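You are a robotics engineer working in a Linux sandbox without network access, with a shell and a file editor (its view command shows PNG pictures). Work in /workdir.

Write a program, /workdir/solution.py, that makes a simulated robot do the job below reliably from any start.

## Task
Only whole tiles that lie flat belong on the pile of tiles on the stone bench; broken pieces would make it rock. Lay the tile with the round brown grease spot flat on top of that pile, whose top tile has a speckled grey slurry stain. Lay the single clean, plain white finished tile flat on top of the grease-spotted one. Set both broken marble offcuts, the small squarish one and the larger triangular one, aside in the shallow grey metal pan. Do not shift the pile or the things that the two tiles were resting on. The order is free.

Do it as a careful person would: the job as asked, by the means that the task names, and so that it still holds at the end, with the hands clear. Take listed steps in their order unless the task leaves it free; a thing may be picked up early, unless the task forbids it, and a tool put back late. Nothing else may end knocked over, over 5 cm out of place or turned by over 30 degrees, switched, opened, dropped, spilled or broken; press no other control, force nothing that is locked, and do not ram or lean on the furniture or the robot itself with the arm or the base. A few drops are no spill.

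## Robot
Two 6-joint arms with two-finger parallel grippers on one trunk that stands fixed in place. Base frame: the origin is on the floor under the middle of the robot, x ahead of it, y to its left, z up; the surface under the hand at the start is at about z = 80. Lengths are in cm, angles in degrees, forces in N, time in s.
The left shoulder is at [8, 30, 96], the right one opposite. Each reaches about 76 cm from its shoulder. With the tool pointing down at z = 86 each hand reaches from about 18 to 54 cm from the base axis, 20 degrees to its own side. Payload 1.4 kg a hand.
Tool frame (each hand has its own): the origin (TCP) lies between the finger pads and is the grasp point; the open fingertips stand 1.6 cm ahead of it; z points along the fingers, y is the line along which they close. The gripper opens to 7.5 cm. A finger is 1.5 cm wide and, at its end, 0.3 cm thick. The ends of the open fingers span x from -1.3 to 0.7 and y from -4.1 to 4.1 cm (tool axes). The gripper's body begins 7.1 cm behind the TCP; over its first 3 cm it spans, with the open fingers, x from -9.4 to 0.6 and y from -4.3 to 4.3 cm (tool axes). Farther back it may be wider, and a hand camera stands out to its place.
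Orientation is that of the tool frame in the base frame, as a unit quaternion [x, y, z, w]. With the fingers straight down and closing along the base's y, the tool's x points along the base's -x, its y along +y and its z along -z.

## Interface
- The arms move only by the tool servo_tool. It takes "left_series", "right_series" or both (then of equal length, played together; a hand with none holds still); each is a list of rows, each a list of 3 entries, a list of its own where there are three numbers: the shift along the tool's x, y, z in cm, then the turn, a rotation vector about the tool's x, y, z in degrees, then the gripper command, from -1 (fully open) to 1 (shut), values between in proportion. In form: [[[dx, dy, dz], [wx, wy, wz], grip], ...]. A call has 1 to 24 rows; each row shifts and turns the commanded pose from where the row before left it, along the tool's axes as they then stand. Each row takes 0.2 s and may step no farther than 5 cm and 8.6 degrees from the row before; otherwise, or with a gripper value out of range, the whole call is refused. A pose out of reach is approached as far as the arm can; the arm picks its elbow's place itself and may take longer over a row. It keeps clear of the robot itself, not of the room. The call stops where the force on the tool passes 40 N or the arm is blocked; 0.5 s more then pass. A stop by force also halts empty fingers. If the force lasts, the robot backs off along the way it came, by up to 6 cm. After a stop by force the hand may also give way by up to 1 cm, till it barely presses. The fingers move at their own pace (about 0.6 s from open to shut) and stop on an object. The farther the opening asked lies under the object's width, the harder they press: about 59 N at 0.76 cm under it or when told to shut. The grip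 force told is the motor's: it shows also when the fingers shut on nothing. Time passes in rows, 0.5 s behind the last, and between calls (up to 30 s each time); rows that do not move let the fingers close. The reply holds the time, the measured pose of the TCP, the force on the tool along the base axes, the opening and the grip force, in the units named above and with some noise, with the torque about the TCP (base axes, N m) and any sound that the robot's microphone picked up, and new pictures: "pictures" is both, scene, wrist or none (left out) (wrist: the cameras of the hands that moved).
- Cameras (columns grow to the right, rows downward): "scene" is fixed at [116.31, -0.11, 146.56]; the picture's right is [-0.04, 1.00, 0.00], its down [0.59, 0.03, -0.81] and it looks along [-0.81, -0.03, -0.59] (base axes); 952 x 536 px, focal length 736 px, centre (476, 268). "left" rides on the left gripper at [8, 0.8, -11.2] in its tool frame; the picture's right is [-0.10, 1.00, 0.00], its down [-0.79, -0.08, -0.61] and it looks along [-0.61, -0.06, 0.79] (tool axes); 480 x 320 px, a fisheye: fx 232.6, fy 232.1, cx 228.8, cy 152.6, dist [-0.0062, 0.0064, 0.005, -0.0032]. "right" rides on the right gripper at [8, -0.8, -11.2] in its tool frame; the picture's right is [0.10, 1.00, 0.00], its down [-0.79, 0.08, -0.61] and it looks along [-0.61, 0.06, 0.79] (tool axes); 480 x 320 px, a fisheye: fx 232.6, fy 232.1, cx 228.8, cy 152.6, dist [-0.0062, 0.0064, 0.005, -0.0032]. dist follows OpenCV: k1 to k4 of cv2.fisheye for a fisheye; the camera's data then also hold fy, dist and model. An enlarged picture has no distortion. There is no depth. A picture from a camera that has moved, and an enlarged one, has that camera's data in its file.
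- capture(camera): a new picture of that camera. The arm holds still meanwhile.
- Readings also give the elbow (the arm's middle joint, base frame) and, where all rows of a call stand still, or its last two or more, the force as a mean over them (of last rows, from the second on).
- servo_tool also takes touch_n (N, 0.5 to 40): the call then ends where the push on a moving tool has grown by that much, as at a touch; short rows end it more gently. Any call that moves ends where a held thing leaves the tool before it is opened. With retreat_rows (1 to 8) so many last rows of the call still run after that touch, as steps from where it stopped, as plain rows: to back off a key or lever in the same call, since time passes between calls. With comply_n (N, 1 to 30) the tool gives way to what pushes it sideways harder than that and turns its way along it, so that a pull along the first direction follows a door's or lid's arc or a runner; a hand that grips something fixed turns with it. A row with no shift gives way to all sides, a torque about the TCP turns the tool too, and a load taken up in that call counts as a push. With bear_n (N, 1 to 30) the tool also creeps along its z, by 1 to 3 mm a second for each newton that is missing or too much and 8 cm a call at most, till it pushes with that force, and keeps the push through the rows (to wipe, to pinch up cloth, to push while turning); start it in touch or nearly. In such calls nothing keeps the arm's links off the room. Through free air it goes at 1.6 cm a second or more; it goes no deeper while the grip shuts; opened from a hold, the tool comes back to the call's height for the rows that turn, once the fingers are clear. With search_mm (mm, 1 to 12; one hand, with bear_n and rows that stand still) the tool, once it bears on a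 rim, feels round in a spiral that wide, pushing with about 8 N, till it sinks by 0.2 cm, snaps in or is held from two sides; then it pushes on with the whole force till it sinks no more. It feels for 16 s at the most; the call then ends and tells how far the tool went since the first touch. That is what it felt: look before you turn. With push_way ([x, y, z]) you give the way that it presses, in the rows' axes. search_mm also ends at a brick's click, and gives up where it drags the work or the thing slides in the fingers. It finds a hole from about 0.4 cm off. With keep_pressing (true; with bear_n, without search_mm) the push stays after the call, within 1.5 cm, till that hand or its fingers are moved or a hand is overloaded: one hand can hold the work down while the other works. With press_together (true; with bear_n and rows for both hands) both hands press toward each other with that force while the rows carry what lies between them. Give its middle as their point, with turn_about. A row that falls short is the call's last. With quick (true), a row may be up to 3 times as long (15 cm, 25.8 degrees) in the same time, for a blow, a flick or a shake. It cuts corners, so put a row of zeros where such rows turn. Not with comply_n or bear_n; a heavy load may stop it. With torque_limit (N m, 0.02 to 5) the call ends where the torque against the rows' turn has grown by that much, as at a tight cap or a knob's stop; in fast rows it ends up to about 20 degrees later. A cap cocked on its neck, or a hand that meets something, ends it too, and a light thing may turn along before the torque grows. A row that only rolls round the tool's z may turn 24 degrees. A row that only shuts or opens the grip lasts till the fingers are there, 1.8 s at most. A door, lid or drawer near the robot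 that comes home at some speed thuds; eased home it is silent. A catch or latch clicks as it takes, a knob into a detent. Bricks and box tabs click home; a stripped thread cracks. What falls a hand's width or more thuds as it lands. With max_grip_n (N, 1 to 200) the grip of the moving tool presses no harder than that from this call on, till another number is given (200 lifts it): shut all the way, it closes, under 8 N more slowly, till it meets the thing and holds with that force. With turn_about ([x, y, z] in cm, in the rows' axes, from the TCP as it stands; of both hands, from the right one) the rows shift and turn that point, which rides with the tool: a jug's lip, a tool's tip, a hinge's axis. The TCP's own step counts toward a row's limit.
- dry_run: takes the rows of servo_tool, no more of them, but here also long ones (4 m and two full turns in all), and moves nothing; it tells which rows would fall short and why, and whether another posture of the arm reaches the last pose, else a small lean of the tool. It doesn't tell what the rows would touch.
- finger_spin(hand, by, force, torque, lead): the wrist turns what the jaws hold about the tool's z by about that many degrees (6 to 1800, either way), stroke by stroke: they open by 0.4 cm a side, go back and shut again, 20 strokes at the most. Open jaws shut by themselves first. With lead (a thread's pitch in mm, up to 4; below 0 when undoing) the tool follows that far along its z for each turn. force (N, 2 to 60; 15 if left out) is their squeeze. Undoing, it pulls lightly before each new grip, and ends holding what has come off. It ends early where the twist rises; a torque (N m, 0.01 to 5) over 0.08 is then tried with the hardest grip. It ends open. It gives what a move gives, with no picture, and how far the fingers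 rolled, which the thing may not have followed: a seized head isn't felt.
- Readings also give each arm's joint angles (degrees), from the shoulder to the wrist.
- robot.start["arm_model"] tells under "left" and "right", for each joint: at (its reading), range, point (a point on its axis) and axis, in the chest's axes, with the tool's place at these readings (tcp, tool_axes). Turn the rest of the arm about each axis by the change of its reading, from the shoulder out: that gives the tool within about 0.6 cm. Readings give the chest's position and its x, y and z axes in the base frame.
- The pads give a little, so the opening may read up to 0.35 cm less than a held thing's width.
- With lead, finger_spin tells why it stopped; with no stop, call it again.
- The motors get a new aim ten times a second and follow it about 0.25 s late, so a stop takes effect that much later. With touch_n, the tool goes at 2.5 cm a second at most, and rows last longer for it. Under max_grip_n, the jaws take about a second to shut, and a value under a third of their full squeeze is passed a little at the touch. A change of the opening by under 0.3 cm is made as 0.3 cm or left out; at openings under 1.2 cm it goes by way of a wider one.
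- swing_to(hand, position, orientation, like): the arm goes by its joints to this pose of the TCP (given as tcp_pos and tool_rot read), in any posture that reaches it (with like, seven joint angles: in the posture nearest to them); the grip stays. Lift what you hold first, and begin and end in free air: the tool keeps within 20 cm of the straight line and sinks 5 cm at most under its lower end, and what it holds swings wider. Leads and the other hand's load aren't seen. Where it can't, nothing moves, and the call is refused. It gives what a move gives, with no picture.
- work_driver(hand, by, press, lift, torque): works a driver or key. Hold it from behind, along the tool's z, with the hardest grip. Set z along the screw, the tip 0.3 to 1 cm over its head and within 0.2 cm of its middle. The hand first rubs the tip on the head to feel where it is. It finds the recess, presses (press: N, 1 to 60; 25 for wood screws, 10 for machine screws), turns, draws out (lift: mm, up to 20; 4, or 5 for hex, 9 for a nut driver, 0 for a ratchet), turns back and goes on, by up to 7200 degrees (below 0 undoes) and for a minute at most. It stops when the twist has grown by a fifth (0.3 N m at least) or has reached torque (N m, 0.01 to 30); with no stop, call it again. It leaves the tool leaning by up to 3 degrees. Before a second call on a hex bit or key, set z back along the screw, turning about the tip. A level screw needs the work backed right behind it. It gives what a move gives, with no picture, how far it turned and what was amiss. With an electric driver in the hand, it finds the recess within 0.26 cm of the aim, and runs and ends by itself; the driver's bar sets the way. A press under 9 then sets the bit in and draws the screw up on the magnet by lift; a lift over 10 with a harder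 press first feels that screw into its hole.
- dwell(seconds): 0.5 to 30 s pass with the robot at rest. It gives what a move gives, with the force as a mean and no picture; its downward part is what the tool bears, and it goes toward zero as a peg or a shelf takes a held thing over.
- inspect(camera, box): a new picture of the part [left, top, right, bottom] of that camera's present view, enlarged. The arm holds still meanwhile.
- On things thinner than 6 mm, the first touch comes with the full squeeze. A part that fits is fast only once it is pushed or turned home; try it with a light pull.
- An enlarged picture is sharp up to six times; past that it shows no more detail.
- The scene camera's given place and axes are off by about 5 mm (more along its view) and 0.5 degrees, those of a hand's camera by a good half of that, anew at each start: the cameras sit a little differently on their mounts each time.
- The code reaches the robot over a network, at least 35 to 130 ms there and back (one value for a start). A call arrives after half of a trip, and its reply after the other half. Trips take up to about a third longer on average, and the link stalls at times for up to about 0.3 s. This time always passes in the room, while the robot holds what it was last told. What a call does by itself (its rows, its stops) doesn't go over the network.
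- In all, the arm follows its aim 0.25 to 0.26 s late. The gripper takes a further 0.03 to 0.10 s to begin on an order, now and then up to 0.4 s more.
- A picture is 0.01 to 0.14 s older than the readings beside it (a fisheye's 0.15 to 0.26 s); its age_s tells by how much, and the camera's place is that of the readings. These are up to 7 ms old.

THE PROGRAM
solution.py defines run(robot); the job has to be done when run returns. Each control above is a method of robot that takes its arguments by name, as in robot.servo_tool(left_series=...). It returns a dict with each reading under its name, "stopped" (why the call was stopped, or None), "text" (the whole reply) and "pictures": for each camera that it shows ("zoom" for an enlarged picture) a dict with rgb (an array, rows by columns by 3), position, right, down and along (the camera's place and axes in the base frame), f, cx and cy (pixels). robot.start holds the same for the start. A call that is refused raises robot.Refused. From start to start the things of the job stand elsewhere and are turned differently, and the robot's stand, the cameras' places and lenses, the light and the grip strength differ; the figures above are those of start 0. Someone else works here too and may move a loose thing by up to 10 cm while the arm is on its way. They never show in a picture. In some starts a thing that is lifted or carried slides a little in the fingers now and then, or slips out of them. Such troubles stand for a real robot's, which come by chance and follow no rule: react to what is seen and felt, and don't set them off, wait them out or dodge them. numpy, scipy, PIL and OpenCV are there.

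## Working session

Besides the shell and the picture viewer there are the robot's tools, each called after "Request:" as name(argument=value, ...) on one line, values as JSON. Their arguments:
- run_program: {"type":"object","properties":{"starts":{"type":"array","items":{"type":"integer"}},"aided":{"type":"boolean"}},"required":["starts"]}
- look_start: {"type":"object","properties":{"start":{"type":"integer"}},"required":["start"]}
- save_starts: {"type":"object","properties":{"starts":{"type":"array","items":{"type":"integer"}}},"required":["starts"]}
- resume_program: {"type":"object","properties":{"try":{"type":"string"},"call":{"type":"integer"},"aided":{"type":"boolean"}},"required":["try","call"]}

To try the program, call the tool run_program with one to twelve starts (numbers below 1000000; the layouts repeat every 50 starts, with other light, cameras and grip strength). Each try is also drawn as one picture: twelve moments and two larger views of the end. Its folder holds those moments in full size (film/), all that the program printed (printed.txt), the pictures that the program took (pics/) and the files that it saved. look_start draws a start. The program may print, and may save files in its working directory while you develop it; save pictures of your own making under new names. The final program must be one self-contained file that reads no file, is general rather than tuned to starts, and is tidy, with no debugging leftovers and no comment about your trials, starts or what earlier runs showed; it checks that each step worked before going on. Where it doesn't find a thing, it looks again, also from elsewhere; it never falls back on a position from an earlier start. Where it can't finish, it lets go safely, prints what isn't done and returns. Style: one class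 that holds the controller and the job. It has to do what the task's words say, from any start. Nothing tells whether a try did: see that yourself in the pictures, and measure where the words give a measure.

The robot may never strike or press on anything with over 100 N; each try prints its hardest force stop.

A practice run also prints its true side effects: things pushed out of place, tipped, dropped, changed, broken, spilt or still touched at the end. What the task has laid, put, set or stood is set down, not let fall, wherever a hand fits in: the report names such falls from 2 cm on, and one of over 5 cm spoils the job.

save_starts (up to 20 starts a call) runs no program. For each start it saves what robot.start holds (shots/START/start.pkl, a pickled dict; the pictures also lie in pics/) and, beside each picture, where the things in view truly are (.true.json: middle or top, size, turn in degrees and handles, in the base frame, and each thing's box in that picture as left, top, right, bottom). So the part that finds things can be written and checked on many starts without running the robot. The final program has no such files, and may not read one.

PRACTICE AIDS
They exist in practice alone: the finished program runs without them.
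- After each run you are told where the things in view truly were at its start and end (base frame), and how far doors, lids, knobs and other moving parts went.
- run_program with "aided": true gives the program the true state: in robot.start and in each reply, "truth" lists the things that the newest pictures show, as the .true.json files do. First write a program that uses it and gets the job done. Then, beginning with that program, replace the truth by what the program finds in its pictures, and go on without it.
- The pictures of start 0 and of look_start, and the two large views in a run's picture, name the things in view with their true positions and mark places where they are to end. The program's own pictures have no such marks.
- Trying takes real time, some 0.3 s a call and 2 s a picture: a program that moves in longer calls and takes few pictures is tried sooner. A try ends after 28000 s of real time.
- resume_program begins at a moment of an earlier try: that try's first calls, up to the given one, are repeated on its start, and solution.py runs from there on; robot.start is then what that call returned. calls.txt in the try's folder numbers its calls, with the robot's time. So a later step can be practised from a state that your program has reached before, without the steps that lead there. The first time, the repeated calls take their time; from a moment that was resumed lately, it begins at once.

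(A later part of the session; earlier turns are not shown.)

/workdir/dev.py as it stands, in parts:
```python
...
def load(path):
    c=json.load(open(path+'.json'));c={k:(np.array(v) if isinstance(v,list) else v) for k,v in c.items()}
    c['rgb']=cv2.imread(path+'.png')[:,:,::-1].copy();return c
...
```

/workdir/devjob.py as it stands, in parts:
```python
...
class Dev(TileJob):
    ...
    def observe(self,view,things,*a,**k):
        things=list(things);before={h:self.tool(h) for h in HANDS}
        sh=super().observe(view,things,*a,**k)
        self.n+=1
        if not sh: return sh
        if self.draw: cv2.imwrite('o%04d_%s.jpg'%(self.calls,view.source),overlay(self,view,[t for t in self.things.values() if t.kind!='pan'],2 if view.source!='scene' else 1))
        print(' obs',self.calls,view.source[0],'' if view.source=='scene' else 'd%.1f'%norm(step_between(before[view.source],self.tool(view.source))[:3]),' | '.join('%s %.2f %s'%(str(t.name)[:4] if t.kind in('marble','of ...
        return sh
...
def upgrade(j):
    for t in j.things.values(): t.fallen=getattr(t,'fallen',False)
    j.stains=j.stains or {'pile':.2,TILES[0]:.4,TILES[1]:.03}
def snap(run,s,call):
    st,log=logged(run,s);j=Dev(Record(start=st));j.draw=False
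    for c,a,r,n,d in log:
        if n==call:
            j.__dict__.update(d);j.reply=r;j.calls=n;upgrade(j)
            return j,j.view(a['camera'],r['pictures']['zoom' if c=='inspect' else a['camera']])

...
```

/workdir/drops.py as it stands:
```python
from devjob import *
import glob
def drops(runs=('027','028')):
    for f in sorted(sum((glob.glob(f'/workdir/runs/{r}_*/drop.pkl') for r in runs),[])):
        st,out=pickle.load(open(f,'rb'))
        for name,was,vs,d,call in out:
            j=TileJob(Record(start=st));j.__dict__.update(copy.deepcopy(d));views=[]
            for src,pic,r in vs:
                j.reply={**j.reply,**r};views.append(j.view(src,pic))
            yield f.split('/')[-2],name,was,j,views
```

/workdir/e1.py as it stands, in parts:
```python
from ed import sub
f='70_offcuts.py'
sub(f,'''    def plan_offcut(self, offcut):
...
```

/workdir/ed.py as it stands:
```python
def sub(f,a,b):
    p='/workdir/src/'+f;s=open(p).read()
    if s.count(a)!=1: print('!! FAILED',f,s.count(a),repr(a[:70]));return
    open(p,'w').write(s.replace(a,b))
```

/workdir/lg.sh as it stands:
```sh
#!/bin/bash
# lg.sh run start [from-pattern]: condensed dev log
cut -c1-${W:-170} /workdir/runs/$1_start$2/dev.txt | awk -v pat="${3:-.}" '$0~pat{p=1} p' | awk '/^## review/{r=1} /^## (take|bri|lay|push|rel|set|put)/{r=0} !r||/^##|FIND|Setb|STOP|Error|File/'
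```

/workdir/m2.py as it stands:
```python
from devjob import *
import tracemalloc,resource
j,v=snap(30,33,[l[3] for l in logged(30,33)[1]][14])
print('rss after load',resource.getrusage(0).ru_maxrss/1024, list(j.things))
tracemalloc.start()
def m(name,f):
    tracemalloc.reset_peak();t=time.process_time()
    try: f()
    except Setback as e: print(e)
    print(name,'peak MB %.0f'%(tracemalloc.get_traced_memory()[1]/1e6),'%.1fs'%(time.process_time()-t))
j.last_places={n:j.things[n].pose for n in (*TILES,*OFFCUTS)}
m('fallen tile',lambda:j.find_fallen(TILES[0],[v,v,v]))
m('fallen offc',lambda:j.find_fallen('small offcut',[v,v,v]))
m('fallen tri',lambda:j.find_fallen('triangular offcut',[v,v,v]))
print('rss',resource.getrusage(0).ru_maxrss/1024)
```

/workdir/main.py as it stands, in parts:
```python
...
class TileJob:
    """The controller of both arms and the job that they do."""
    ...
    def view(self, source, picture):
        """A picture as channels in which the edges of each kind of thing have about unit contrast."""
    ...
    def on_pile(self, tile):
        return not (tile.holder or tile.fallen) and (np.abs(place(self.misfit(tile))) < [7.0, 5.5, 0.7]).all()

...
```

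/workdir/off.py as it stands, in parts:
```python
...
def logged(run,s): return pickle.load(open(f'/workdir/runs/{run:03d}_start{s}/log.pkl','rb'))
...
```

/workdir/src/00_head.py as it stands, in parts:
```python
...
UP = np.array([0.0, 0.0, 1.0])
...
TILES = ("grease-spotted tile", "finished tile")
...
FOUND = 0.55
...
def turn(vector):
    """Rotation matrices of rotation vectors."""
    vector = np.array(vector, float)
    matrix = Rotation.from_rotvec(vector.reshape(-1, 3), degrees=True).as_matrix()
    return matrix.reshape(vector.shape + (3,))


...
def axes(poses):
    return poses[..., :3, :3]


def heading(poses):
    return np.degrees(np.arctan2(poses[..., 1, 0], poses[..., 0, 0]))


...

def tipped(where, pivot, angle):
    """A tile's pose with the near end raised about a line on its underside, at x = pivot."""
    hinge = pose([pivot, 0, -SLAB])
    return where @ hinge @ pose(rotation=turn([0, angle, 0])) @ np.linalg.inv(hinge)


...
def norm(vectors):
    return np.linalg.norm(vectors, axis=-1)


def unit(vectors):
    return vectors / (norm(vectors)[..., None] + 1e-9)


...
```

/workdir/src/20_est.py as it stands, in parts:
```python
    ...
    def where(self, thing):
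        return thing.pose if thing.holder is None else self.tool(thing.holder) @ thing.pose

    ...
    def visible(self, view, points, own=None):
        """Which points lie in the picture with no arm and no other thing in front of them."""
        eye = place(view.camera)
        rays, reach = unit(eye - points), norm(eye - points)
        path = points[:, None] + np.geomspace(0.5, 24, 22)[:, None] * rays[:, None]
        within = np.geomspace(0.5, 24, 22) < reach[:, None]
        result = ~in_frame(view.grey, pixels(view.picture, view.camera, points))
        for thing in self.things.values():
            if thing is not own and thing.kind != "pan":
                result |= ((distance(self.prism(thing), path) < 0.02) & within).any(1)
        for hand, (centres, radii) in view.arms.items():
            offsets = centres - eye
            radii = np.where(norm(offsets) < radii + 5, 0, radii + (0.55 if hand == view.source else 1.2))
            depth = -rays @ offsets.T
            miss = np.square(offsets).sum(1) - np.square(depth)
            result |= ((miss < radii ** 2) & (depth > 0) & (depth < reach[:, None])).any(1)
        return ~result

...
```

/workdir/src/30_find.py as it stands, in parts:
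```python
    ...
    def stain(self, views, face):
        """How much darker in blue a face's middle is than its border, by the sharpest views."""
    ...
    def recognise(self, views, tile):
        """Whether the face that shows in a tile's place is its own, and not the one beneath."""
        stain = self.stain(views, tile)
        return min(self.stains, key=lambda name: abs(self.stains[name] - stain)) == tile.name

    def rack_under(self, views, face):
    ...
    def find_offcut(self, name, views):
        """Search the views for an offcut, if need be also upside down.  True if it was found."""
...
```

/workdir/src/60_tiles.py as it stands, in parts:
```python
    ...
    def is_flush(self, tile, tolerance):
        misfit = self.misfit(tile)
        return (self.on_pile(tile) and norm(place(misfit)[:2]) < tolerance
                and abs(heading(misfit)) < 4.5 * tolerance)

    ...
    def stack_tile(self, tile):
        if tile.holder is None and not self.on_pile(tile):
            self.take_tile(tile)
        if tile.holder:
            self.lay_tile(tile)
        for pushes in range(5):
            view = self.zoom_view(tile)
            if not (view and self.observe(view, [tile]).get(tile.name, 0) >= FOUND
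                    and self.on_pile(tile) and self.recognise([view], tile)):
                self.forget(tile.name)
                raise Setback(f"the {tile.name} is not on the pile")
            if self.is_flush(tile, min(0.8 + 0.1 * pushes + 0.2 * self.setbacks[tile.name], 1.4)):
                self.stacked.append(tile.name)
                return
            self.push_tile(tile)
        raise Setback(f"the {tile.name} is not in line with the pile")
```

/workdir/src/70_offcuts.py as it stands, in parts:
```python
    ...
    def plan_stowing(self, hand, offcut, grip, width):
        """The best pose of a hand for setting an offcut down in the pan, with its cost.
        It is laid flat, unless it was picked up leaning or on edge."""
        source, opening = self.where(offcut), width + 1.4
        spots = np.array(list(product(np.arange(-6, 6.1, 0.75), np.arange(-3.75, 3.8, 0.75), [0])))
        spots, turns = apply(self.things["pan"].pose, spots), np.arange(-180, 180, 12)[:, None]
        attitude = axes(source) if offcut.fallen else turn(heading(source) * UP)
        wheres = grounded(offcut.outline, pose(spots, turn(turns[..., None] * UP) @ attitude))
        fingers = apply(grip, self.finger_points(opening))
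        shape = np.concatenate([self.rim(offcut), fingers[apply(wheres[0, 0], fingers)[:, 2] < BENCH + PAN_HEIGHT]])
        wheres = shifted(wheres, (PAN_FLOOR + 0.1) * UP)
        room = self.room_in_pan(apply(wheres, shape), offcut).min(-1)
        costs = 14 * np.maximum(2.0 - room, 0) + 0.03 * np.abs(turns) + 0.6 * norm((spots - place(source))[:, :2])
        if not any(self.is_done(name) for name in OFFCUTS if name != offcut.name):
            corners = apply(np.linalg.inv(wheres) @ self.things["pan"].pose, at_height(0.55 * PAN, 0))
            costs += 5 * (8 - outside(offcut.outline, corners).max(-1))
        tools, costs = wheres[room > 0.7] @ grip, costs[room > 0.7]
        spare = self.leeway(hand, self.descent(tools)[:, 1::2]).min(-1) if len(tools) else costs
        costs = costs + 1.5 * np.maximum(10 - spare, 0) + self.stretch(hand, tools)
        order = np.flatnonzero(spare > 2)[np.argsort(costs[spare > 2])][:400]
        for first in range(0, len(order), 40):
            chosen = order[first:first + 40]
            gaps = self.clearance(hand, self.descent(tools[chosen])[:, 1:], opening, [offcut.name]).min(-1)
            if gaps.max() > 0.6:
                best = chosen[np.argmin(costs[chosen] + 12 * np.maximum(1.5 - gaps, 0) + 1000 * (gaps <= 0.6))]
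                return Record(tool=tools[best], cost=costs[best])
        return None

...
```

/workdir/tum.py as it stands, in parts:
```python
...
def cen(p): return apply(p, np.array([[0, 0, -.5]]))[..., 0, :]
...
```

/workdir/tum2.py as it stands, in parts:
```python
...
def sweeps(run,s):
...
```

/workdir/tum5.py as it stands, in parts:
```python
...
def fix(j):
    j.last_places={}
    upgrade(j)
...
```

Request:
resume_program(try="runs/030_start107", call=117, aided=true)

```text
start 107: the program ran to its end; ended at 593 s after 375 calls; force stops 0; side effects: none; picture: runs/032_start107/film.png
truly, at the start (base frame, cm): grease-spotted tile middle [58.5, -15.2, 87.5], turned 90.0 degrees; slurry-stained tile middle [59.0, 5.0, 90.5], turned 90.0 degrees; finished tile middle [56.4, 27.5, 93.0], turned 90.0 degrees; marble offcut middle [45.1, -3.6, 80.5], turned 164.0 degrees; settling pan middle [41.8, -17.2, 81.1], turned 171.0 degrees; marble offcut middle [39.4, -35.2, 80.5], turned 50.0 degrees; drying rack middle [59.0, -20.0, 83.5], turned 90.0 degrees; spare polishing wheel middle [56.5, 27.9, 86.2], turned 90.0 degrees; batch card middle [68.0, -53.0, 80.1], turned -90.0 degrees; raw tile middle [59.0, 5.0, 88.5], turned 90.0 degrees; raw tile middle [59.0, 5.0, 89.5], turned 90.0 degrees; raw tile middle [59.0, 5.0, 87.5], turned 90.0 degrees; raw tile middle [59.0, 5.0, 84.5], turned 90.0 degrees; raw tile middle [59.0, 5.0, 83.5], turned 90.0 degrees; raw tile middle [59.0, 5.0, 82.5], turned 90.0 degrees; raw tile middle [59.0, 5.0, 81.5], turned 90.0 degrees
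truly, at the end (base frame, cm): grease-spotted tile middle [55.5, 4.9, 91.5], turned 90.0 degrees; slurry-stained tile middle [59.0, 5.0, 90.5], turned 90.0 degrees; finished tile middle [56.4, 27.5, 93.0], turned 90.0 degrees; marble offcut middle [39.5, -12.2, 81.8], turned 136.0 degrees; settling pan middle [41.8, -17.2, 81.1], turned 171.0 degrees; marble offcut middle [40.8, -17.6, 80.9], turned 87.0 degrees; spare polishing wheel middle [56.5, 27.9, 86.2], turned 90.0 degrees; drying rack middle [59.0, -20.0, 83.5], turned 90.0 degrees; batch card middle [68.0, -53.0, 80.1], turned -90.0 degrees
truly, parts that move: green belt button slides from 0 (shut) to 5 (open) mm: -0 at the start, -0 to -0 on the way, -0 at the end
Setback: the small offcut slipped out of the fingers
   STOPPED 167 stopped in row 2 (right hand): the held thing left the tool; the commanded pose is now the measured one
Setback: the grease-spotted tile is not on the pile
Setback: the small offcut is not where it was
Setback: the grease-spotted tile is not on the pile
Setback: the grease-spotted tile is not on the pile
Setback: the grease-spotted tile is not on the pile
Setback: the grease-spotted tile is not on the pile
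Setback: the grease-spotted tile is not on the pile
Setback: the grease-spotted tile is not on the pile
Setback: the grease-spotted tile is not on the pile
Not done: grease-spotted tile, finished tile
END calls 491 t=593 cpu 100
```

```bash
cd /workdir; ls runs | tail -3; W=160 ./lg.sh 032 107 | grep -v "^ obs.*\(rack\|wheel\)" | head -130
```

```text
030_start39
031_start32
032_start107
## bring 116 t=159 ['small offcut']
 reach left call 118 [ 38.63 -12.35  85.57] miss [ 0.02  0.2  -0.5   0.43  0.34  0.22] F [-0.4, 0.0, -1.6] w 0.0
 obs 119 l d0.0 fini 0.85 [ 0.21 -0.2  -0.18]/-0.5
 obs 119 l d0.1 tria 0.92 [ 0.55 -0.5  -0.18]/-0.5
 obs 119 l d0.0 smal 0.14 [ 0.39 -9.05  2.76]/16.1 tilt 0.9/90
Setback: the small offcut slipped out of the fingers
 grip left call 121 2.0 -> 2.0 0.0 moved [-0.05 -0.07  0.03 -0.01 -0.11  0.  ] F [3.2, -4.0, 0.0]
## review 122 t=165 []
FIND pan 147 9 True [-0.8  -0.05  0.  ]/0.0
FIND slab 147 4 0.249 [39.13 -3.06 81.24] [ 0.57  0.82 -0.01]
FIND small offcut 147 9 True [-0.26 -0.07 -0.16]/-1.7 tilt 90.7/90
## bring 147 t=190 ['grease-spotted tile']
## take_tile 147 t=190 ['grease-spotted tile']
 reach right call 149 [ 47.59 -10.86  96.48] miss [-0.01 -0.02 -0.26 -0.38  0.59  0.07] F [-0.8, -2.0, -1.6] w 5.41
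 obs 150 r d0.1 grea 0.72 [-0.14 -0.34 -0.23]/-0.4 | fini 0.69 [ 0.19 -0.16 -0.17]/-0.6 | pile 0.95 [ 0.04 -0.31 -0.26]/-0.5
 obs 150 r d0.1 tria 0.95 [ 0.52 -0.48 -0.18]/-0.5
 obs 150 r d0.0 smal 0.81 [-0.27 -0.29 -0.19]/0.4 tilt 89.5/90
 reach right call 153 [ 47.59 -10.82  88.49] miss [-0.02 -0.12 -0.26 -0.07  0.26 -0.03] F [0.9, 0.5, -3.7] w 5.41
 obs 154 r d0.1 grea 0.94 [-0.14 -0.31 -0.22]/-0.5
 obs 154 r d0.0 tria 0.97 [ 0.52 -0.44 -0.18]/-0.6
 reach right call 155 [ 49.07 -10.87  88.29] miss [-0.16 -0.04  0.47  0.47 -0.31 -0.24] F [-2.6, -2.5, 3.0] w 5.41
 reach right call 156 [ 50.58 -10.87  88.39] miss [-0.17 -0.03 -0.21 -0.11  0.02 -0.12] F [-3.3, -1.5, 2.5] w 5.41
 reach right call 159 [ 52.09 -10.86  88.49] miss [ 0.08 -0.06 -0.06  0.24  0.01  0.05] F [-3.0, -1.0, 2.8] w 5.41
 obs 160 r d0.0 grea 0.91 [-0.14 -0.31 -0.22]/-0.5
 obs 160 r d0.0 tria 1.00 [ 0.52 -0.44 -0.18]/-0.6
   STOPPED 167 stopped in row 2 (right hand): the held thing left the tool; the commanded pose is now the measured one
 grip right call 167 1.1 -> 0.99 46.9 moved [ 0.06 -0.04 -0.11 -0.11 -0.34  0.02] F [-0.2, 0.6, -0.2]
 grip right call 168 0.0 -> 0.99 46.6 moved [0. 0. 0. 0. 0. 0.] F [0.0, 0.1, 0.0]
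 bear right call 169 1.0 moved [ 0.08  0.06  0.16 -0.1  -0.21 -0.02] F [-2.8, -1.7, -5.0] 47.0
## lay_tile 169 t=236 ['grease-spotted tile']
 reach right call 170 [ 52.26 -10.86  94.58] miss [ 0.02  0.04 -0.1   0.3   0.18  0.15] F [3.2, 2.2, -7.7] w 0.99
 obs 171 s  grea 1.00 [-0.03 -0.42 -0.16]/0.3 tilt 6.0/5
 obs 172 r d0.0 grea 0.88 [-0.03 -0.42 -0.08]/0.4 tilt 6.0/5
 reach right call 174 [49.29  9.49 94.63] miss [ 0.07 -0.08  0.06  0.21 -0.03 -0.1 ] F [-0.9, -1.6, -4.4] w 0.99
 obs 175 s  grea 0.81 [ 0.28 -0.4   0.12]/0.1 tilt 0.5/2
 obs 176 r d0.3 pile 0.65 [ 0.05 -0.28 -0.25]/-0.6
 obs 176 r d0.0 grea 0.65 [ 0.13 -0.23 -0.27]/0.2 tilt 0.5/2
 reach right call 180 [49.29  9.4  92.45] miss [ 0.23  0.16  0.23  0.07 -0.01 -0.14] F [0.5, 1.8, -5.6] w 0.99
 obs 181 s  grea 0.78 [ 0.2  -0.22 -0.14]/0.3 tilt 0.5/2
 obs 182 r d0.0 pile 0.02 [ 0.05 -0.28 -0.25]/-0.6
 obs 182 r d0.0 grea 0.73 [ 0.2  -0.19 -0.18]/0.3 tilt 0.4/2
 reach right call 184 [49.29  9.37 91.16] miss [ 0.03 -0.06  0.07 -0.36 -0.08 -0.06] F [-1.3, -3.3, -0.8] w 0.99
## release_tile 184 t=249 ['grease-spotted tile', np.float64(91.75410152845947), np.float64(0.0)]
 bear right call 185 0.0 moved [-0.07 -0.05 -0.19 -0.41  0.04  0.25] F [-1.1, 1.8, 3.2] 47.1
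 grip right call 186 1.6 -> 1.59 0.0 moved [-0.06  0.11  0.13  0.05 -0.17  0.29] F [0.0, 0.3, -0.5]
 reach right call 187 [49.32  9.31 91.23] miss [-0.06 -0.23 -0.28  0.63  0.01 -0.54] F [-0.2, -0.2, 0.5] w 1.59
 grip right call 188 2.258486469314468 -> 2.29 0.0 moved [-0.01 -0.06 -0.05  0.06  0.04 -0.4 ] F [-2.5, -3.4, 1.7]
 reach right call 189 [49.32  9.31 91.23] miss [-0.04 -0.06 -0.4  -0.29  0.38  0.02] F [1.6, 4.5, -3.2] w 2.29
 grip right call 190 3.187975707547833 -> 3.17 0.1 moved [ 0.01 -0.01 -0.02  0.    0.    0.  ] F [0.4, 2.4, -1.7]
 reach right call 191 [49.32  9.31 91.23] miss [ 0.03  0.03 -0.16 -0.41  0.04  0.02] F [-1.1, 0.7, -2.9] w 3.17
 grip right call 192 4.5 -> 4.47 0.1 moved [-0.    0.02  0.06 -0.29  0.06 -0.06] F [0.0, -0.5, -1.8]
 reach right call 193 [49.32  9.31 91.23] miss [ 0.02  0.03  0.07  0.56 -0.14  0.32] F [1.9, 4.9, -4.1] w 4.47
 reach right call 194 [47.83  9.36 91.27] miss [ 0.09 -0.06  0.03  0.03 -0.09 -0.38] F [2.5, 2.9, -3.0] w 4.47
 reach right call 195 [46.32  9.38 91.25] miss [-0.2  -0.07 -0.04  0.06 -0.18  0.26] F [3.8, 5.6, -3.3] w 4.47
 reach right call 197 [44.82  9.39 91.23] miss [-0.01 -0.08  0.08 -0.32  0.12 -0.29] F [1.5, 0.1, -1.3] w 4.47
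 reach right call 198 [44.82  9.39 99.23] miss [-0.02 -0.09 -0.09  0.21 -0.04  0.1 ] F [-0.2, 0.6, -2.4] w 4.47
 obs 199 s  grea 1.00 [-0.02 -0.21 -0.28]/-0.7
Setback: the grease-spotted tile is not on the pile
## review 200 t=266 []
FIND pan 228 9 True [-0.55 -0.3   0.  ]/0.0
FIND grease-spotted tile 228 9 True [-0.07 -0.18 -0.23]/4.0
## bring 228 t=296 ['small offcut']
## take_offcut 228 t=296 ['small offcut']
 reach right call 230 [38.04 -2.81 91.58] miss [ 0.23  0.08  0.03 -0.08 -0.19 -0.12] F [-1.4, -0.8, -0.3] w 5.07
 obs 231 r d0.1 fini 0.52 [ 0.14 -0.12 -0.13]/-0.5 | pile 0.00 [-0.   -0.26 -0.23]/-0.5 | grea 0.77 [ 0.35 -0.25 -0.19]/-0.8
 obs 231 r d0.1 tria 0.87 [ 0.55 -0.47 -0.16]/-0.7
 obs 231 r d0.1 smal 0.91 [-0.14 -0.25 -0.3 ]/0.1 tilt 91.6/90
 reach right call 233 [38.89 -3.22 86.16] miss [-0.   -0.01 -0.09  0.12 -0.12  0.11] F [-3.3, -3.0, 1.2] w 5.07
 obs 234 r d0.0 grea 0.96 [ 0.32 -0.21 -0.3 ]/-0.9
 obs 234 r d0.0 tria 0.71 [ 0.54 -0.47 -0.16]/-0.8
 obs 234 r d0.0 smal 0.97 [-0.15 -0.25 -0.3 ]/-0.0 tilt 91.2/90
 reach right call 237 [38.88 -3.22 84.16] miss [ 0.03 -0.13  0.04 -0.21  0.2   0.17] F [-0.9, -0.6, -1.3] w 5.07
 obs 238 r d0.1 grea 1.00 [ 0.17 -0.27 -0.23]/-0.9
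 obs 238 r d0.0 tria 0.75 [ 0.55 -0.46 -0.16]/-0.8
 obs 238 r d0.0 smal 0.97 [-0.14 -0.24 -0.29]/-0.1 tilt 91.1/90
 reach right call 242 [38.89 -3.21 82.17] miss [-0.02  0.07  0.07 -0.05 -0.19 -0.03] F [-1.9, -2.5, 0.9] w 5.07
 obs 243 r d0.0 grea 0.62 [ 0.08 -0.31 -0.2 ]/-0.8
 obs 243 r d0.0 tria 0.59 [ 0.56 -0.46 -0.16]/-0.8
 obs 243 r d0.0 smal 1.00 [-0.13 -0.23 -0.29]/-0.1 tilt 90.9/90
 reach right call 244 [38.9  -3.21 82.17] miss [ 0.09  0.02 -0.06  0.28 -0.22 -0.03] F [1.6, 2.4, 1.3] w 5.07
 reach right call 245 [38.73 -3.46 81.92] miss [ 0.04 -0.11 -0.04 -0.13  0.02  0.04] F [-2.8, -0.8, -1.0] w 5.07
 grip right call 251 1.0 -> 0.99 1.5 moved [-0.01  0.01  0.11 -0.   -0.    0.  ] F [1.1, 1.4, -1.4]
 grip right call 252 0.0 -> 0.91 46.7 moved [-0.   -0.01  0.    0.    0.   -0.  ] F [1.4, 0.3, -0.4]
 reach right call 254 [38.76 -3.57 85.89] miss [-0.01  0.17  0.13 -0.01 -0.    0.11] F [0.2, -0.4, -2.2] w 0.91
 obs 255 r d0.0 grea 0.96 [ 0.12 -0.27 -0.22]/-0.9
 obs 255 r d0.0 tria 0.80 [ 0.55 -0.46 -0.16]/-0.8
 obs 255 r d0.0 smal 1.00 [-0.37 -0.   -0.27]/-0.5 tilt 90.6/91
 reach right call 257 [ 39.44 -12.01  86.39] miss [-0.02  0.03  0.03  0.07 -0.14  0.03] F [-6.2, -3.9, -0.4] w 0.91
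 obs 258 r d0.0 tria 0.79 [ 0.55 -0.46 -0.16]/-0.8
 obs 258 r d0.0 smal 1.00 [-0.28  0.11 -0.05]/-0.6 tilt 90.1/90
FIND confirm pan 259 True [-0.75  0.5   0.  ]/1.5
## set_offcut_down 259 t=331 ['small offcut']
 reach right call 261 [ 39.16 -12.31  86.22] miss [-0.02 -0.07 -0.07 -0.01  0.26 -0.06] F [0.7, 0.4, -1.2] w 0.91
 reach right call 263 [ 39.16 -12.31  84.22] miss [-0.05 -0.1  -0.08 -0.15  0.2  -0.17] F [2.7, 2.5, 0.8] w 0.91
 reach right call 266 [ 39.16 -12.31  82.22] miss [-0.03  0.11  0.18  0.05 -0.12  0.23] F [-4.7, -3.1, 4.0] w 0.91
 grip right call 268 2.31 -> 2.31 0.0 moved [ 0.04 -0.03  0.07  0.11 -0.06 -0.14] F [0.6, -0.1, 1.8]
 reach right call 270 [ 39.16 -12.31  86.22] miss [-0.08 -0.06 -0.06 -0.14 -0.04  0.21] F [1.0, -0.1, -1.8] w 2.31
 reach right call 271 [ 38.53 -11.58  91.63] miss [ 0.05  0.07  0.02  0.02  0.06 -0.26] F [-1.6, -1.2, -2.1] w 2.31
 obs 272 r d0.0 pile 0.67 [ 0.01 -0.26 -0.23]/-0.5 | grea 0.66 [ 0.19 -0.25 -0.23]/-0.9
 obs 272 r d0.2 tria 0.94 [ 0.54 -0.46 -0.16]/-0.9
 obs 272 r d0.0 smal 0.17 [-0.13  0.37 -0.86]/-0.4 tilt 0.0/90
 obs 272 r d0.0 smal 0.22 [-0.13  0.37 -0.86]/-0.4 tilt 0.0/90
 obs 273 s  smal 0.32 [-0.13  0.37 -0.86]/-0.4 tilt 0.0/90
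Setback: the small offcut is not where it was
## review 274 t=347 []
FIND pan 301 9 True [-0.55  0.2   0.  ]/0.0
FIND slab 301 4 0.268 [ 38.87 -12.7   81.35] [-0.73 -0.67  0.08]
FIND small offcut 301 9 True [-0.26 -0.16 -0.49]/-4.7 tilt 85.4/90
## bring 301 t=374 ['grease-spotted tile']
 obs 302 s  grea 1.00 [-0.05 -0.2  -0.24]/-0.7
Setback: the grease-spotted tile is not on the pile
## review 303 t=390 []
FIND pan 328 9 True [-0.8  -0.05  0.  ]/0.0
FIND grease-spotted tile 328 9 True [ 0.3   1.02 -0.22]/0.0
## bring 328 t=414 ['grease-spotted tile']
 obs 329 s  grea 0.99 [-0.08 -0.08 -0.33]/-0.6
Setback: the grease-spotted tile is not on the pile
## review 330 t=419 []
FIND pan 355 9 True [-0.55  0.2   0.  ]/0.0
FIND grease-spotted tile 355 9 True [-0.09 -0.1  -0.21]/4.0
## bring 355 t=443 ['grease-spotted tile']
 obs 356 s  grea 1.00 [-0.07 -0.09 -0.3 ]/-0.6
Setback: the grease-spotted tile is not on the pile
## review 357 t=449 []
FIND pan 382 9 True [ 0.45 -0.3   0.  ]/0.0
FIND grease-spotted tile 382 9 True [-0.1  -0.09 -0.21]/4.0
## bring 382 t=473 ['grease-spotted tile']
 obs 383 s  grea 1.00 [-0.08 -0.08 -0.31]/-0.6
Setback: the grease-spotted tile is not on the pile
## review 384 t=478 []
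```

View /workdir/runs/032_start107/film.png

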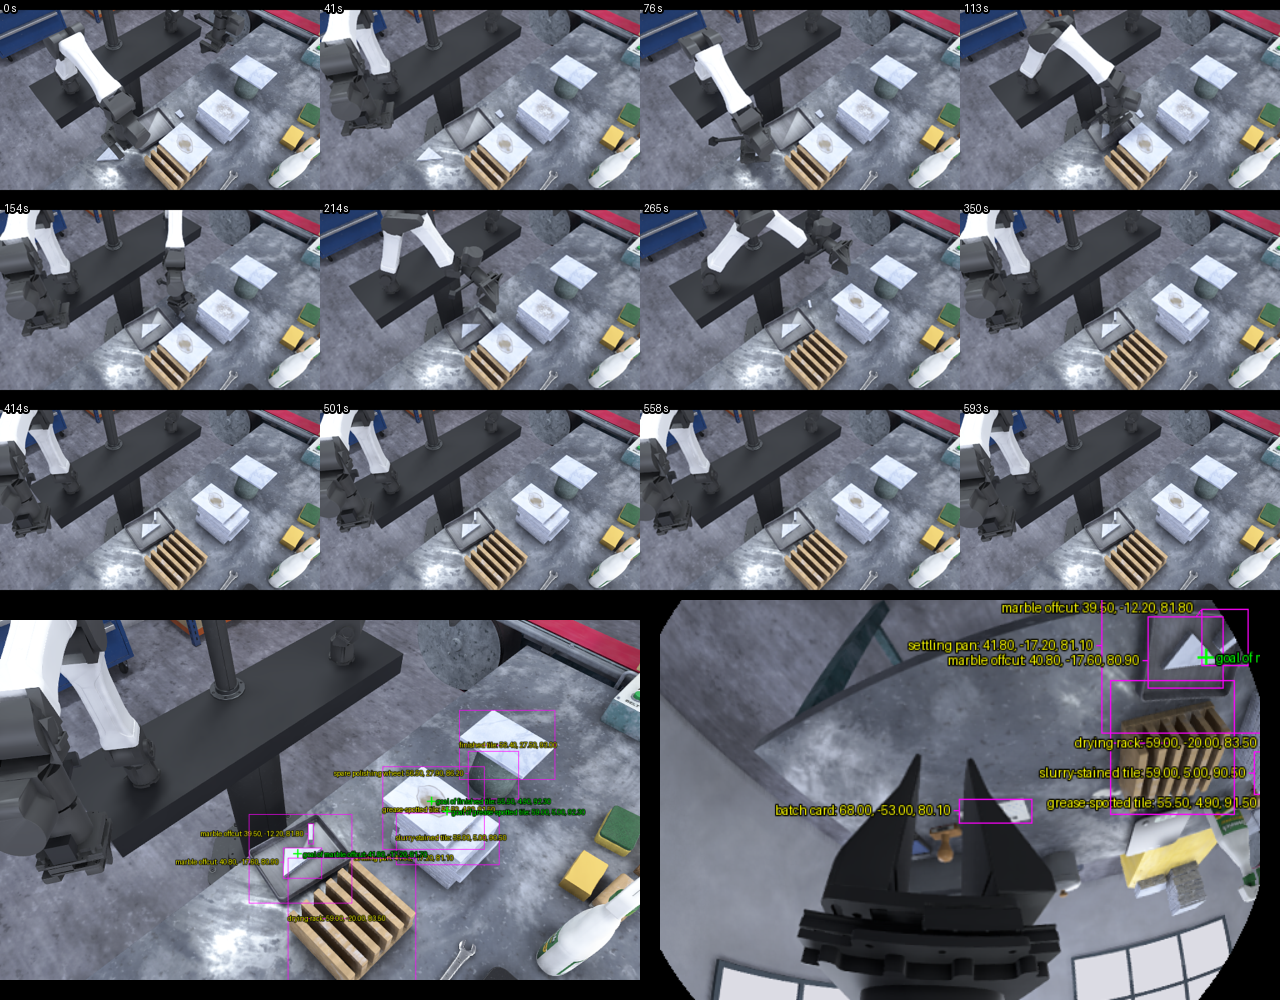

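```bash
cd /workdir && cat > r1.py <<'EOF'
from devjob import *
j,v=snap(32,107,199);print(j.stains,'stains' in logged(30,107)[1][5][4])
t=j.things[TILES[0]];j.draw=False;j.observe(v,[t]);print(j.on_pile(t),j.stain([v],t))
cv2.imwrite('v/a.png',v.picture['rgb'][:,:,::-1])
EOF
timeout 100 python r1.py; grep -n "stains\|recognise" src_bak5/*.py | cut -c1-150
```

```text
{'pile': 0.2, 'grease-spotted tile': 0.4, 'finished tile': 0.03} False
 obs 199 s  grea 1.00 [-0.02 -0.21 -0.28]/-0.7
True 0.29184800386417303
src_bak5/00_head.py:235:        self.stains = {}
src_bak5/30_find.py:91:    def recognise(self, views, tile):
src_bak5/30_find.py:94:        return min(self.stains, key=lambda name: abs(self.stains[name] - stain)) == tile.name
src_bak5/30_find.py:129:        """Tell the three faces apart by their stains and by what they lie on, and add the supports."""
src_bak5/30_find.py:131:        stains = {face.name: self.stain(views, face) for face in faces}
src_bak5/30_find.py:133:        clean, *stained = sorted(faces, key=lambda face: stains[face.name])
src_bak5/30_find.py:134:        pile, spotted = sorted(stained, key=lambda face: stains[face.name] + max(racks[face.name][0], 0) / 2)
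src_bak5/30_find.py:136:        self.stains = {name: stains[face.name] for name, face in zip(("pile", *TILES), (pile, spotted, clean))}
src_bak5/30_find.py:240:            if self.is_flush(top, 1.5) and (top.name == TILES[0] or votes[top.name] > 0 and self.recognise(views, top)):
src_bak5/60_tiles.py:223:                    and self.on_pile(tile) and self.recognise([view], tile)):
```

```bash
cd /workdir && cat > r2.py <<'EOF'
from devjob import *
import glob
seen=set()
for f in sorted(glob.glob('runs/0[23]*/log.pkl'),reverse=True):
    s=int(f.split('start')[1].split('/')[0])
    if s in seen or f.startswith('runs/032'): continue
    try: st,log=pickle.load(open(f,'rb'))
    except Exception: continue
    if len(log)<40 or log[0][3]>10: continue
    seen.add(s)
    j=TileJob(Record(start=st));out={}
    first=next((d for c,a,r,n,d in log if 'pile' in d['things']),None)
    if first is None: continue
    n0=next(n for c,a,r,n,d in log if 'pile' in d['things'])
    try:
        j.__dict__.update(copy.deepcopy(first));upgrade(j);views=[]
        for c,a,r,n,d in log:
            if n>=n0: break
            j.reply={**j.reply,**r};views.append(j.view(a['camera'],r['pictures']['zoom' if c=='inspect' else a['camera']]))
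        S=[j.stain(views,j.things[k]) for k in('pile',*TILES)];Z=[j.stain(views[-3:],j.things[k]) for k in('pile',*TILES)]
        for c,a,r,n,d in log:
            if c!='inspect' or n<=n0: continue
            j.__dict__.update(copy.deepcopy(d));upgrade(j);j.reply={**j.reply,**r}
            for k in TILES:
                t=j.things.get(k)
                if t and k not in j.stacked and j.on_pile(t):
                    v=j.view('scene',r['pictures']['zoom']);j.observe(v,[t]);out.setdefault(k[:4],[]).append(round(float(j.stain([v],t)),2))
        print(s,np.array(S),np.array(Z),out,flush=True)
    except Exception as e: print(s,'err',repr(e)[:80])
EOF
timeout 560 python r2.py
```

```text
32 [0.22 0.42 0.05] [0.22 0.43 0.05] {'grea': [0.37, 0.35], 'fini': [0.04, -0.01]}
39 [0.22 0.36 0.04] [0.22 0.36 0.04] {'grea': [0.41, 0.41], 'fini': [0.03, 0.0]}
38 [0.24 0.44 0.06] [0.24 0.45 0.06] {'grea': [0.39, 0.38], 'fini': [0.05, 0.01]}
37 [0.19 0.42 0.05] [0.19 0.42 0.06] {'grea': [0.37, 0.36], 'fini': [0.04, 0.0]}
36 [0.25 0.41 0.08] [0.25 0.41 0.06] {'grea': [0.42, 0.4], 'fini': [0.05, -0.0]}
35 [0.27 0.42 0.05] [0.29 0.43 0.05] {'grea': [0.47, 0.46], 'fini': [0.05, 0.01]}
34 [0.27 0.43 0.06] [0.27 0.44 0.06] {'grea': [0.46, 0.45], 'fini': [0.05, 0.02]}
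33 [0.24 0.39 0.04] [0.24 0.39 0.04] {'grea': [0.42, 0.42], 'fini': [0.03, 0.02]}
107 [0.09 0.25 0.01] [0.08 0.25 0.  ] {'grea': [0.29, 0.3], 'fini': [0.0, 0.0]}
105 [0.25 0.42 0.06] [0.25 0.43 0.06] {'grea': [0.43, 0.4], 'fini': [0.06, -0.0]}
102 [0.23 0.35 0.05] [0.23 0.35 0.05] {'grea': [0.4, 0.39], 'fini': [0.04, 0.0]}
6 [0.13 0.29 0.01] [0.11 0.26 0.  ] {}
4 [0.25 0.47 0.03] [0.26 0.48 0.03] {}
30 [0.26 0.46 0.06] [0.27 0.47 0.06] {}
3 [0.24 0.43 0.04] [0.25 0.44 0.03] {}
22 [0.25 0.46 0.06] [0.25 0.47 0.06] {}
16 [0.26 0.47 0.06] [0.27 0.48 0.06] {}
1 [0.25 0.47 0.06] [0.26 0.48 0.06] {}
0 [0.25 0.45 0.06] [0.26 0.46 0.06] {}
```

```bash
cd /workdir && python - <<'EOF'
from ed import sub
sub('30_find.py','''        """Whether the face that shows in a tile's place is its own, and not the one beneath."""
        stain = self.stain(views, tile)
        return min(self.stains, key=lambda name: abs(self.stains[name] - stain)) == tile.name
''','''        """Whether the face that shows in a tile's place is its own, and not the pile's top one."""
        own, beneath = self.stains[tile.name], self.stains[self.top]
        return (self.stain(views, tile) - beneath) * (own - beneath) > 0.35 * (own - beneath) ** 2
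''')
sub('60_tiles.py','''            if not (view and self.observe(view, [tile]).get(tile.name, 0) >= FOUND
                    and self.on_pile(tile) and self.recognise([view], tile)):
''','''            seen = view and self.observe(view, [tile]).get(tile.name, 0) >= FOUND and self.on_pile(tile)
            if not seen or not pushes and self.is_flush(tile, 2) and not self.recognise([view], tile):
''')
sub('00_head.py','''def tipped(where, pivot, angle):''','''def leaned(where, limit):
    """A slab's axes, turned the shortest way until it slopes by no more than the limit."""
    normal = where[:3, 2] * np.copysign(1, where[2, 2])
    slope = np.degrees(np.arctan2(norm(normal[:2]), normal[2]))
    return turn(max(slope - limit, 0) * unit(np.cross(normal, UP))) @ axes(where)


def tipped(where, pivot, angle):''')
sub('70_offcuts.py','''        It is laid flat, unless it was picked up leaning or on edge."""''','''        It is laid flat; one that was picked up leaning or on edge is let down at a slant."""''')
sub('70_offcuts.py','''        attitude = axes(source) if offcut.fallen else turn(heading(source) * UP)
''','''        attitude = leaned(source, 52 if offcut.fallen else 0)
''')
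sub('20_est.py','''        """Which points lie in the picture with no arm and no other thing in front of them."""
''','''        """Which points lie in the picture with no arm and no other thing in front of them."""
        if len(points) > 3000:
            return np.concatenate([self.visible(view, part, own) for part in np.array_split(points, 2)])
''')
s=open('devjob.py').read()
s=s.replace("j.stains or {'pile':.2,TILES[0]:.4,TILES[1]:.03}","j.stains or {'pile':.09,TILES[0]:.25,TILES[1]:.01}")
open('devjob.py','w').write(s)
EOF
./build.sh; timeout 200 python m2.py; timeout 300 python tum5.py o
```

```text
rss after load 159.28515625 ['grease-spotted tile support', 'grease-spotted tile', 'finished tile support', 'finished tile', 'pile', 'pan', 'triangular offcut', 'small offcut']
FIND slab 37 4 0.170 [42.03 -6.95 81.65] [ 0.21 -0.   -0.98]
fallen tile peak MB 125 5.2s
FIND slab 37 4 0.158 [56.91 -1.57 80.77] [ 0.59  0.02 -0.81]
fallen offc peak MB 102 4.3s
FIND slab 37 3 0.314 [ 36.47 -39.66  82.26] [-0.97 -0.16 -0.16]
fallen tri peak MB 111 4.4s
rss 295.59765625
75 tilt 0 0 False score 0.000 [ 0.3 -0.2  0. ] 7s right cost 27 at [0.84 0.19 0.72] dir [ 0.66 -0.21 -0.72] 3s
143 tilt 90 82 True score 0.234 [-0.17 -0.34 -0.1 ] 17s right cost 32 at [ 0.29  1.07 -0.5 ] dir [ 0.08 -0.21 -0.97] 1s
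172 tilt 90 88 True score 0.230 [-0.22 -0.18 -0.15] 17s right cost 28 at [ 0.29  1.07 -0.5 ] dir [ 0.11 -0.14 -0.98] 1s
332 tilt 90 90 True score 0.220 [-0.01 -0.24 -0.16] 17s right cost 28 at [ 0.29  1.07 -0.5 ] dir [ 0.13 -0.1  -0.99] 1s
361 tilt 90 76 True score 0.211 [-0.36 -0.5  -0.07] 17s left cost 45 at [ 0.29  1.07 -0.5 ] dir [ 0.   -0.3  -0.96] 0s
387 tilt 90 83 True score 0.251 [-0.32 -0.28 -0.08] 17s right cost 27 at [ 0.29  1.07 -0.5 ] dir [ 0.06 -0.18 -0.98] 1s
```

Request:
resume_program(try="runs/030_start107", call=117, aided=true)

```text
start 107: the program ran to its end; ended at 618 s after 388 calls; force stops 0; side effects: none; picture: runs/033_start107/film.png
truly, at the start (base frame, cm): grease-spotted tile middle [58.5, -15.2, 87.5], turned 90.0 degrees; slurry-stained tile middle [59.0, 5.0, 90.5], turned 90.0 degrees; finished tile middle [56.4, 27.5, 93.0], turned 90.0 degrees; marble offcut middle [45.1, -3.6, 80.5], turned 164.0 degrees; settling pan middle [41.8, -17.2, 81.1], turned 171.0 degrees; marble offcut middle [39.4, -35.2, 80.5], turned 50.0 degrees; drying rack middle [59.0, -20.0, 83.5], turned 90.0 degrees; spare polishing wheel middle [56.5, 27.9, 86.2], turned 90.0 degrees; batch card middle [68.0, -53.0, 80.1], turned -90.0 degrees; raw tile middle [59.0, 5.0, 88.5], turned 90.0 degrees; raw tile middle [59.0, 5.0, 89.5], turned 90.0 degrees; raw tile middle [59.0, 5.0, 87.5], turned 90.0 degrees; raw tile middle [59.0, 5.0, 84.5], turned 90.0 degrees; raw tile middle [59.0, 5.0, 83.5], turned 90.0 degrees; raw tile middle [59.0, 5.0, 82.5], turned 90.0 degrees; raw tile middle [59.0, 5.0, 81.5], turned 90.0 degrees
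truly, at the end (base frame, cm): grease-spotted tile middle [58.8, 6.1, 91.4], turned 90.0 degrees; slurry-stained tile middle [59.1, 5.0, 90.4], turned 90.0 degrees; finished tile middle [58.1, 6.3, 92.4], turned 90.0 degrees; marble offcut middle [39.0, -14.5, 81.8], turned -175.0 degrees; settling pan middle [41.8, -17.2, 81.1], turned 171.0 degrees; marble offcut middle [40.8, -17.6, 80.9], turned 87.0 degrees; spare polishing wheel middle [56.5, 27.9, 86.3], turned 90.0 degrees; drying rack middle [59.0, -20.0, 83.5], turned 90.0 degrees
Setback: the small offcut slipped out of the fingers
   STOPPED 167 stopped in row 2 (right hand): the held thing left the tool; the commanded pose is now the measured one
Setback: no way to push the grease-spotted tile into line
Setback: the small offcut needs another grip to go into the pan
Setback: no way to push the grease-spotted tile into line
Setback: the small offcut is not where it was
Done.
END calls 504 t=618 cpu 98
```

```bash
cd /workdir && cat tum2.py | head -30; cat > r3.py <<'EOF'
from tum5 import *
s0=TileJob.search
def s1(self,*a,**k):
    r=s0(self,*a,**k);self.fl.append(r[0]);return r
TileJob.search=s1
for s in map(int,sys.argv[1:]):
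    for j0,views,n in sweeps(30,s):
        for name in OFFCUTS:
            j=copy.copy(j0);j.things=dict(j0.things);fix(j);j.fl=[];j.sc=0
            if name not in j.things: continue
            T=j.T[name];j.find_offcut(name,views);th=j.things.get(name)
            print(s,n,name[:4],'flat',np.array(j.fl),'slab %.3f'%j.sc,th and (th.fallen,cen(th.pose)-T['centre']),flush=True)
EOF
timeout 550 python r3.py 33 34 35 36 37 38 39 102 105
```

```text
from tum import *
def sweeps(run,s):
    st,log=logged(run,s);out=[];cur=[]
    for c,a,r,n,d in log:
        if c!='capture': cur=[];continue
        cur.append((a,r,n,d))
        if a['camera']=='scene':
            if len(cur)>=7 and 'pan' in d['things']:
                views=[]
                for a,r,n,dd in cur[-9:]:
                    j=TileJob(Record(start=st));j.__dict__.update(dd);j.reply=r;views.append(j.view(a['camera'],r['pictures'][a['camera']]))
                yield j,views,n
            cur=[]
if __name__=='__main__':
  for run,s in((30,107),(30,37),(30,105)):
    for k,(j,views,n) in enumerate(sweeps(run,s)):
        if k>3: break
        name='small offcut' if s==107 else 'triangular offcut'
        j.things.pop(name,None);T=j.T[name];t=time.process_time()
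        was=pose(np.array(T['centre'])+[3,-2,0])
        sc,P,sd=tumble(j,OFFCUTS[name],views,around(was,14),0.25,N=150000,keep=1000)
        e = norm(cen(P) - T['centre']); ok = e < 1.5
        print(s,n,T['tilt'], '| %.3f' % sc[0], cen(P[0]) - T['centre'], 'tilt %.0f' % np.degrees(np.arccos(P[0][2, 2])), sd[0], 'n ok', ok.sum(), 'best ok %.3f' % (sc[ok].max() if ok.any() else 0), 'best other %.3f' % (sc[e > 4].max() if (e > 4).any() else 0), '%.0fs' % (time.process_time() - t), flush=True)
        if s==107 and k==0:
            from grid import grid
            grid([i[60:140,60:140] for i in draw(j,views,OFFCUTS[name],P[0],T)],'v/a.png',5,320)
33 69 tria flat [0.99] slab 0.000 (False, array([-0.9, -0.3,  0. ]))
33 69 smal flat [0.99] slab 0.000 (False, array([-0.1,  0.5,  0. ]))
33 309 tria flat [1.] slab 0.000 (False, array([-0.1, -0.9, -0.4]))
33 309 smal flat [0.99] slab 0.000 (False, array([-0.2,  0. , -0.4]))
34 270 tria flat [0.99] slab 0.000 (False, array([ 0.5,  0. , -0.4]))
34 270 smal flat [0.99] slab 0.000 (False, array([-0.3, -0.4, -0.4]))
35 301 tria flat [0.99] slab 0.000 (False, array([-1.4, -0.6, -0.4]))
35 301 smal flat [0.99] slab 0.000 (False, array([-0.7,  0.3, -0.4]))
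36 110 tria flat [0.99] slab 0.000 (False, array([-0.8,  0.4, -0.4]))
36 110 smal flat [0.97] slab 0.000 (False, array([-0.5,  0.4,  0. ]))
36 310 tria flat [0.99] slab 0.000 (False, array([-1.2,  0. , -0.4]))
36 310 smal flat [0.99] slab 0.000 (False, array([-0.4,  0.3, -0.4]))
37 60 tria flat [0.98] slab 0.000 (False, array([ 0.1, -0.5,  0. ]))
37 60 smal flat [0.98] slab 0.000 (False, array([-0.2, -0.3,  0. ]))
37 97 tria flat [0.74 0.65] slab 0.195 (True, array([-11.13,  20.71,   1.27]))
37 97 smal flat [0.93] slab 0.000 (False, array([-4.8,  8.6, -4.5]))
37 325 tria flat [0.99] slab 0.000 (False, array([ 0.5, -0.6,  0. ]))
37 325 smal flat [0.99] slab 0.000 (False, array([-0.6, -0.6, -0.4]))
37 375 tria flat [0.99] slab 0.000 (False, array([ 0.5, -0.4,  0. ]))
37 375 smal flat [0.99] slab 0.000 (False, array([-0.6, -0.6, -0.4]))
37 425 tria flat [0.99] slab 0.000 (False, array([ 0.4, -0.4,  0. ]))
37 425 smal flat [0.99] slab 0.000 (False, array([-0.6, -0.6, -0.4]))
37 495 tria flat [0.99] slab 0.000 (False, array([ 0.2,  0.6, -0.4]))
37 495 smal flat [0.99] slab 0.000 (False, array([-0.6, -0.6, -0.4]))
38 278 tria flat [0.99] slab 0.000 (False, array([ 0.5,  0.7, -0.4]))
38 278 smal flat [0.99] slab 0.000 (False, array([-0.4,  0. , -0.4]))
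39 272 tria flat [0.99] slab 0.000 (False, array([-1.3,  0.1, -0.4]))
39 272 smal flat [0.99] slab 0.000 (False, array([-0.5,  0.1, -0.4]))
102 300 tria flat [0.99] slab 0.000 (False, array([ 1.1, -0.2, -0.4]))
102 300 smal flat [0.98] slab 0.000 (False, array([-0.1,  0.1, -0.4]))
105 69 tria flat [1.] slab 0.000 (False, array([ 0.2, -1. ,  0. ]))
105 69 smal flat [0.97] slab 0.000 (False, array([-0.3,  0.4,  0. ]))
105 291 tria flat [1.] slab 0.000 (False, array([ 0.3, -0.9,  0. ]))
105 291 smal flat [0.99] slab 0.000 (False, array([-0. ,  0.1, -0.4]))
105 354 tria flat [0.99] slab 0.000 (False, array([ 0.4, -0.2, -0.4]))
105 354 smal flat [0.99] slab 0.000 (False, array([-0. ,  0.1, -0.4]))
```

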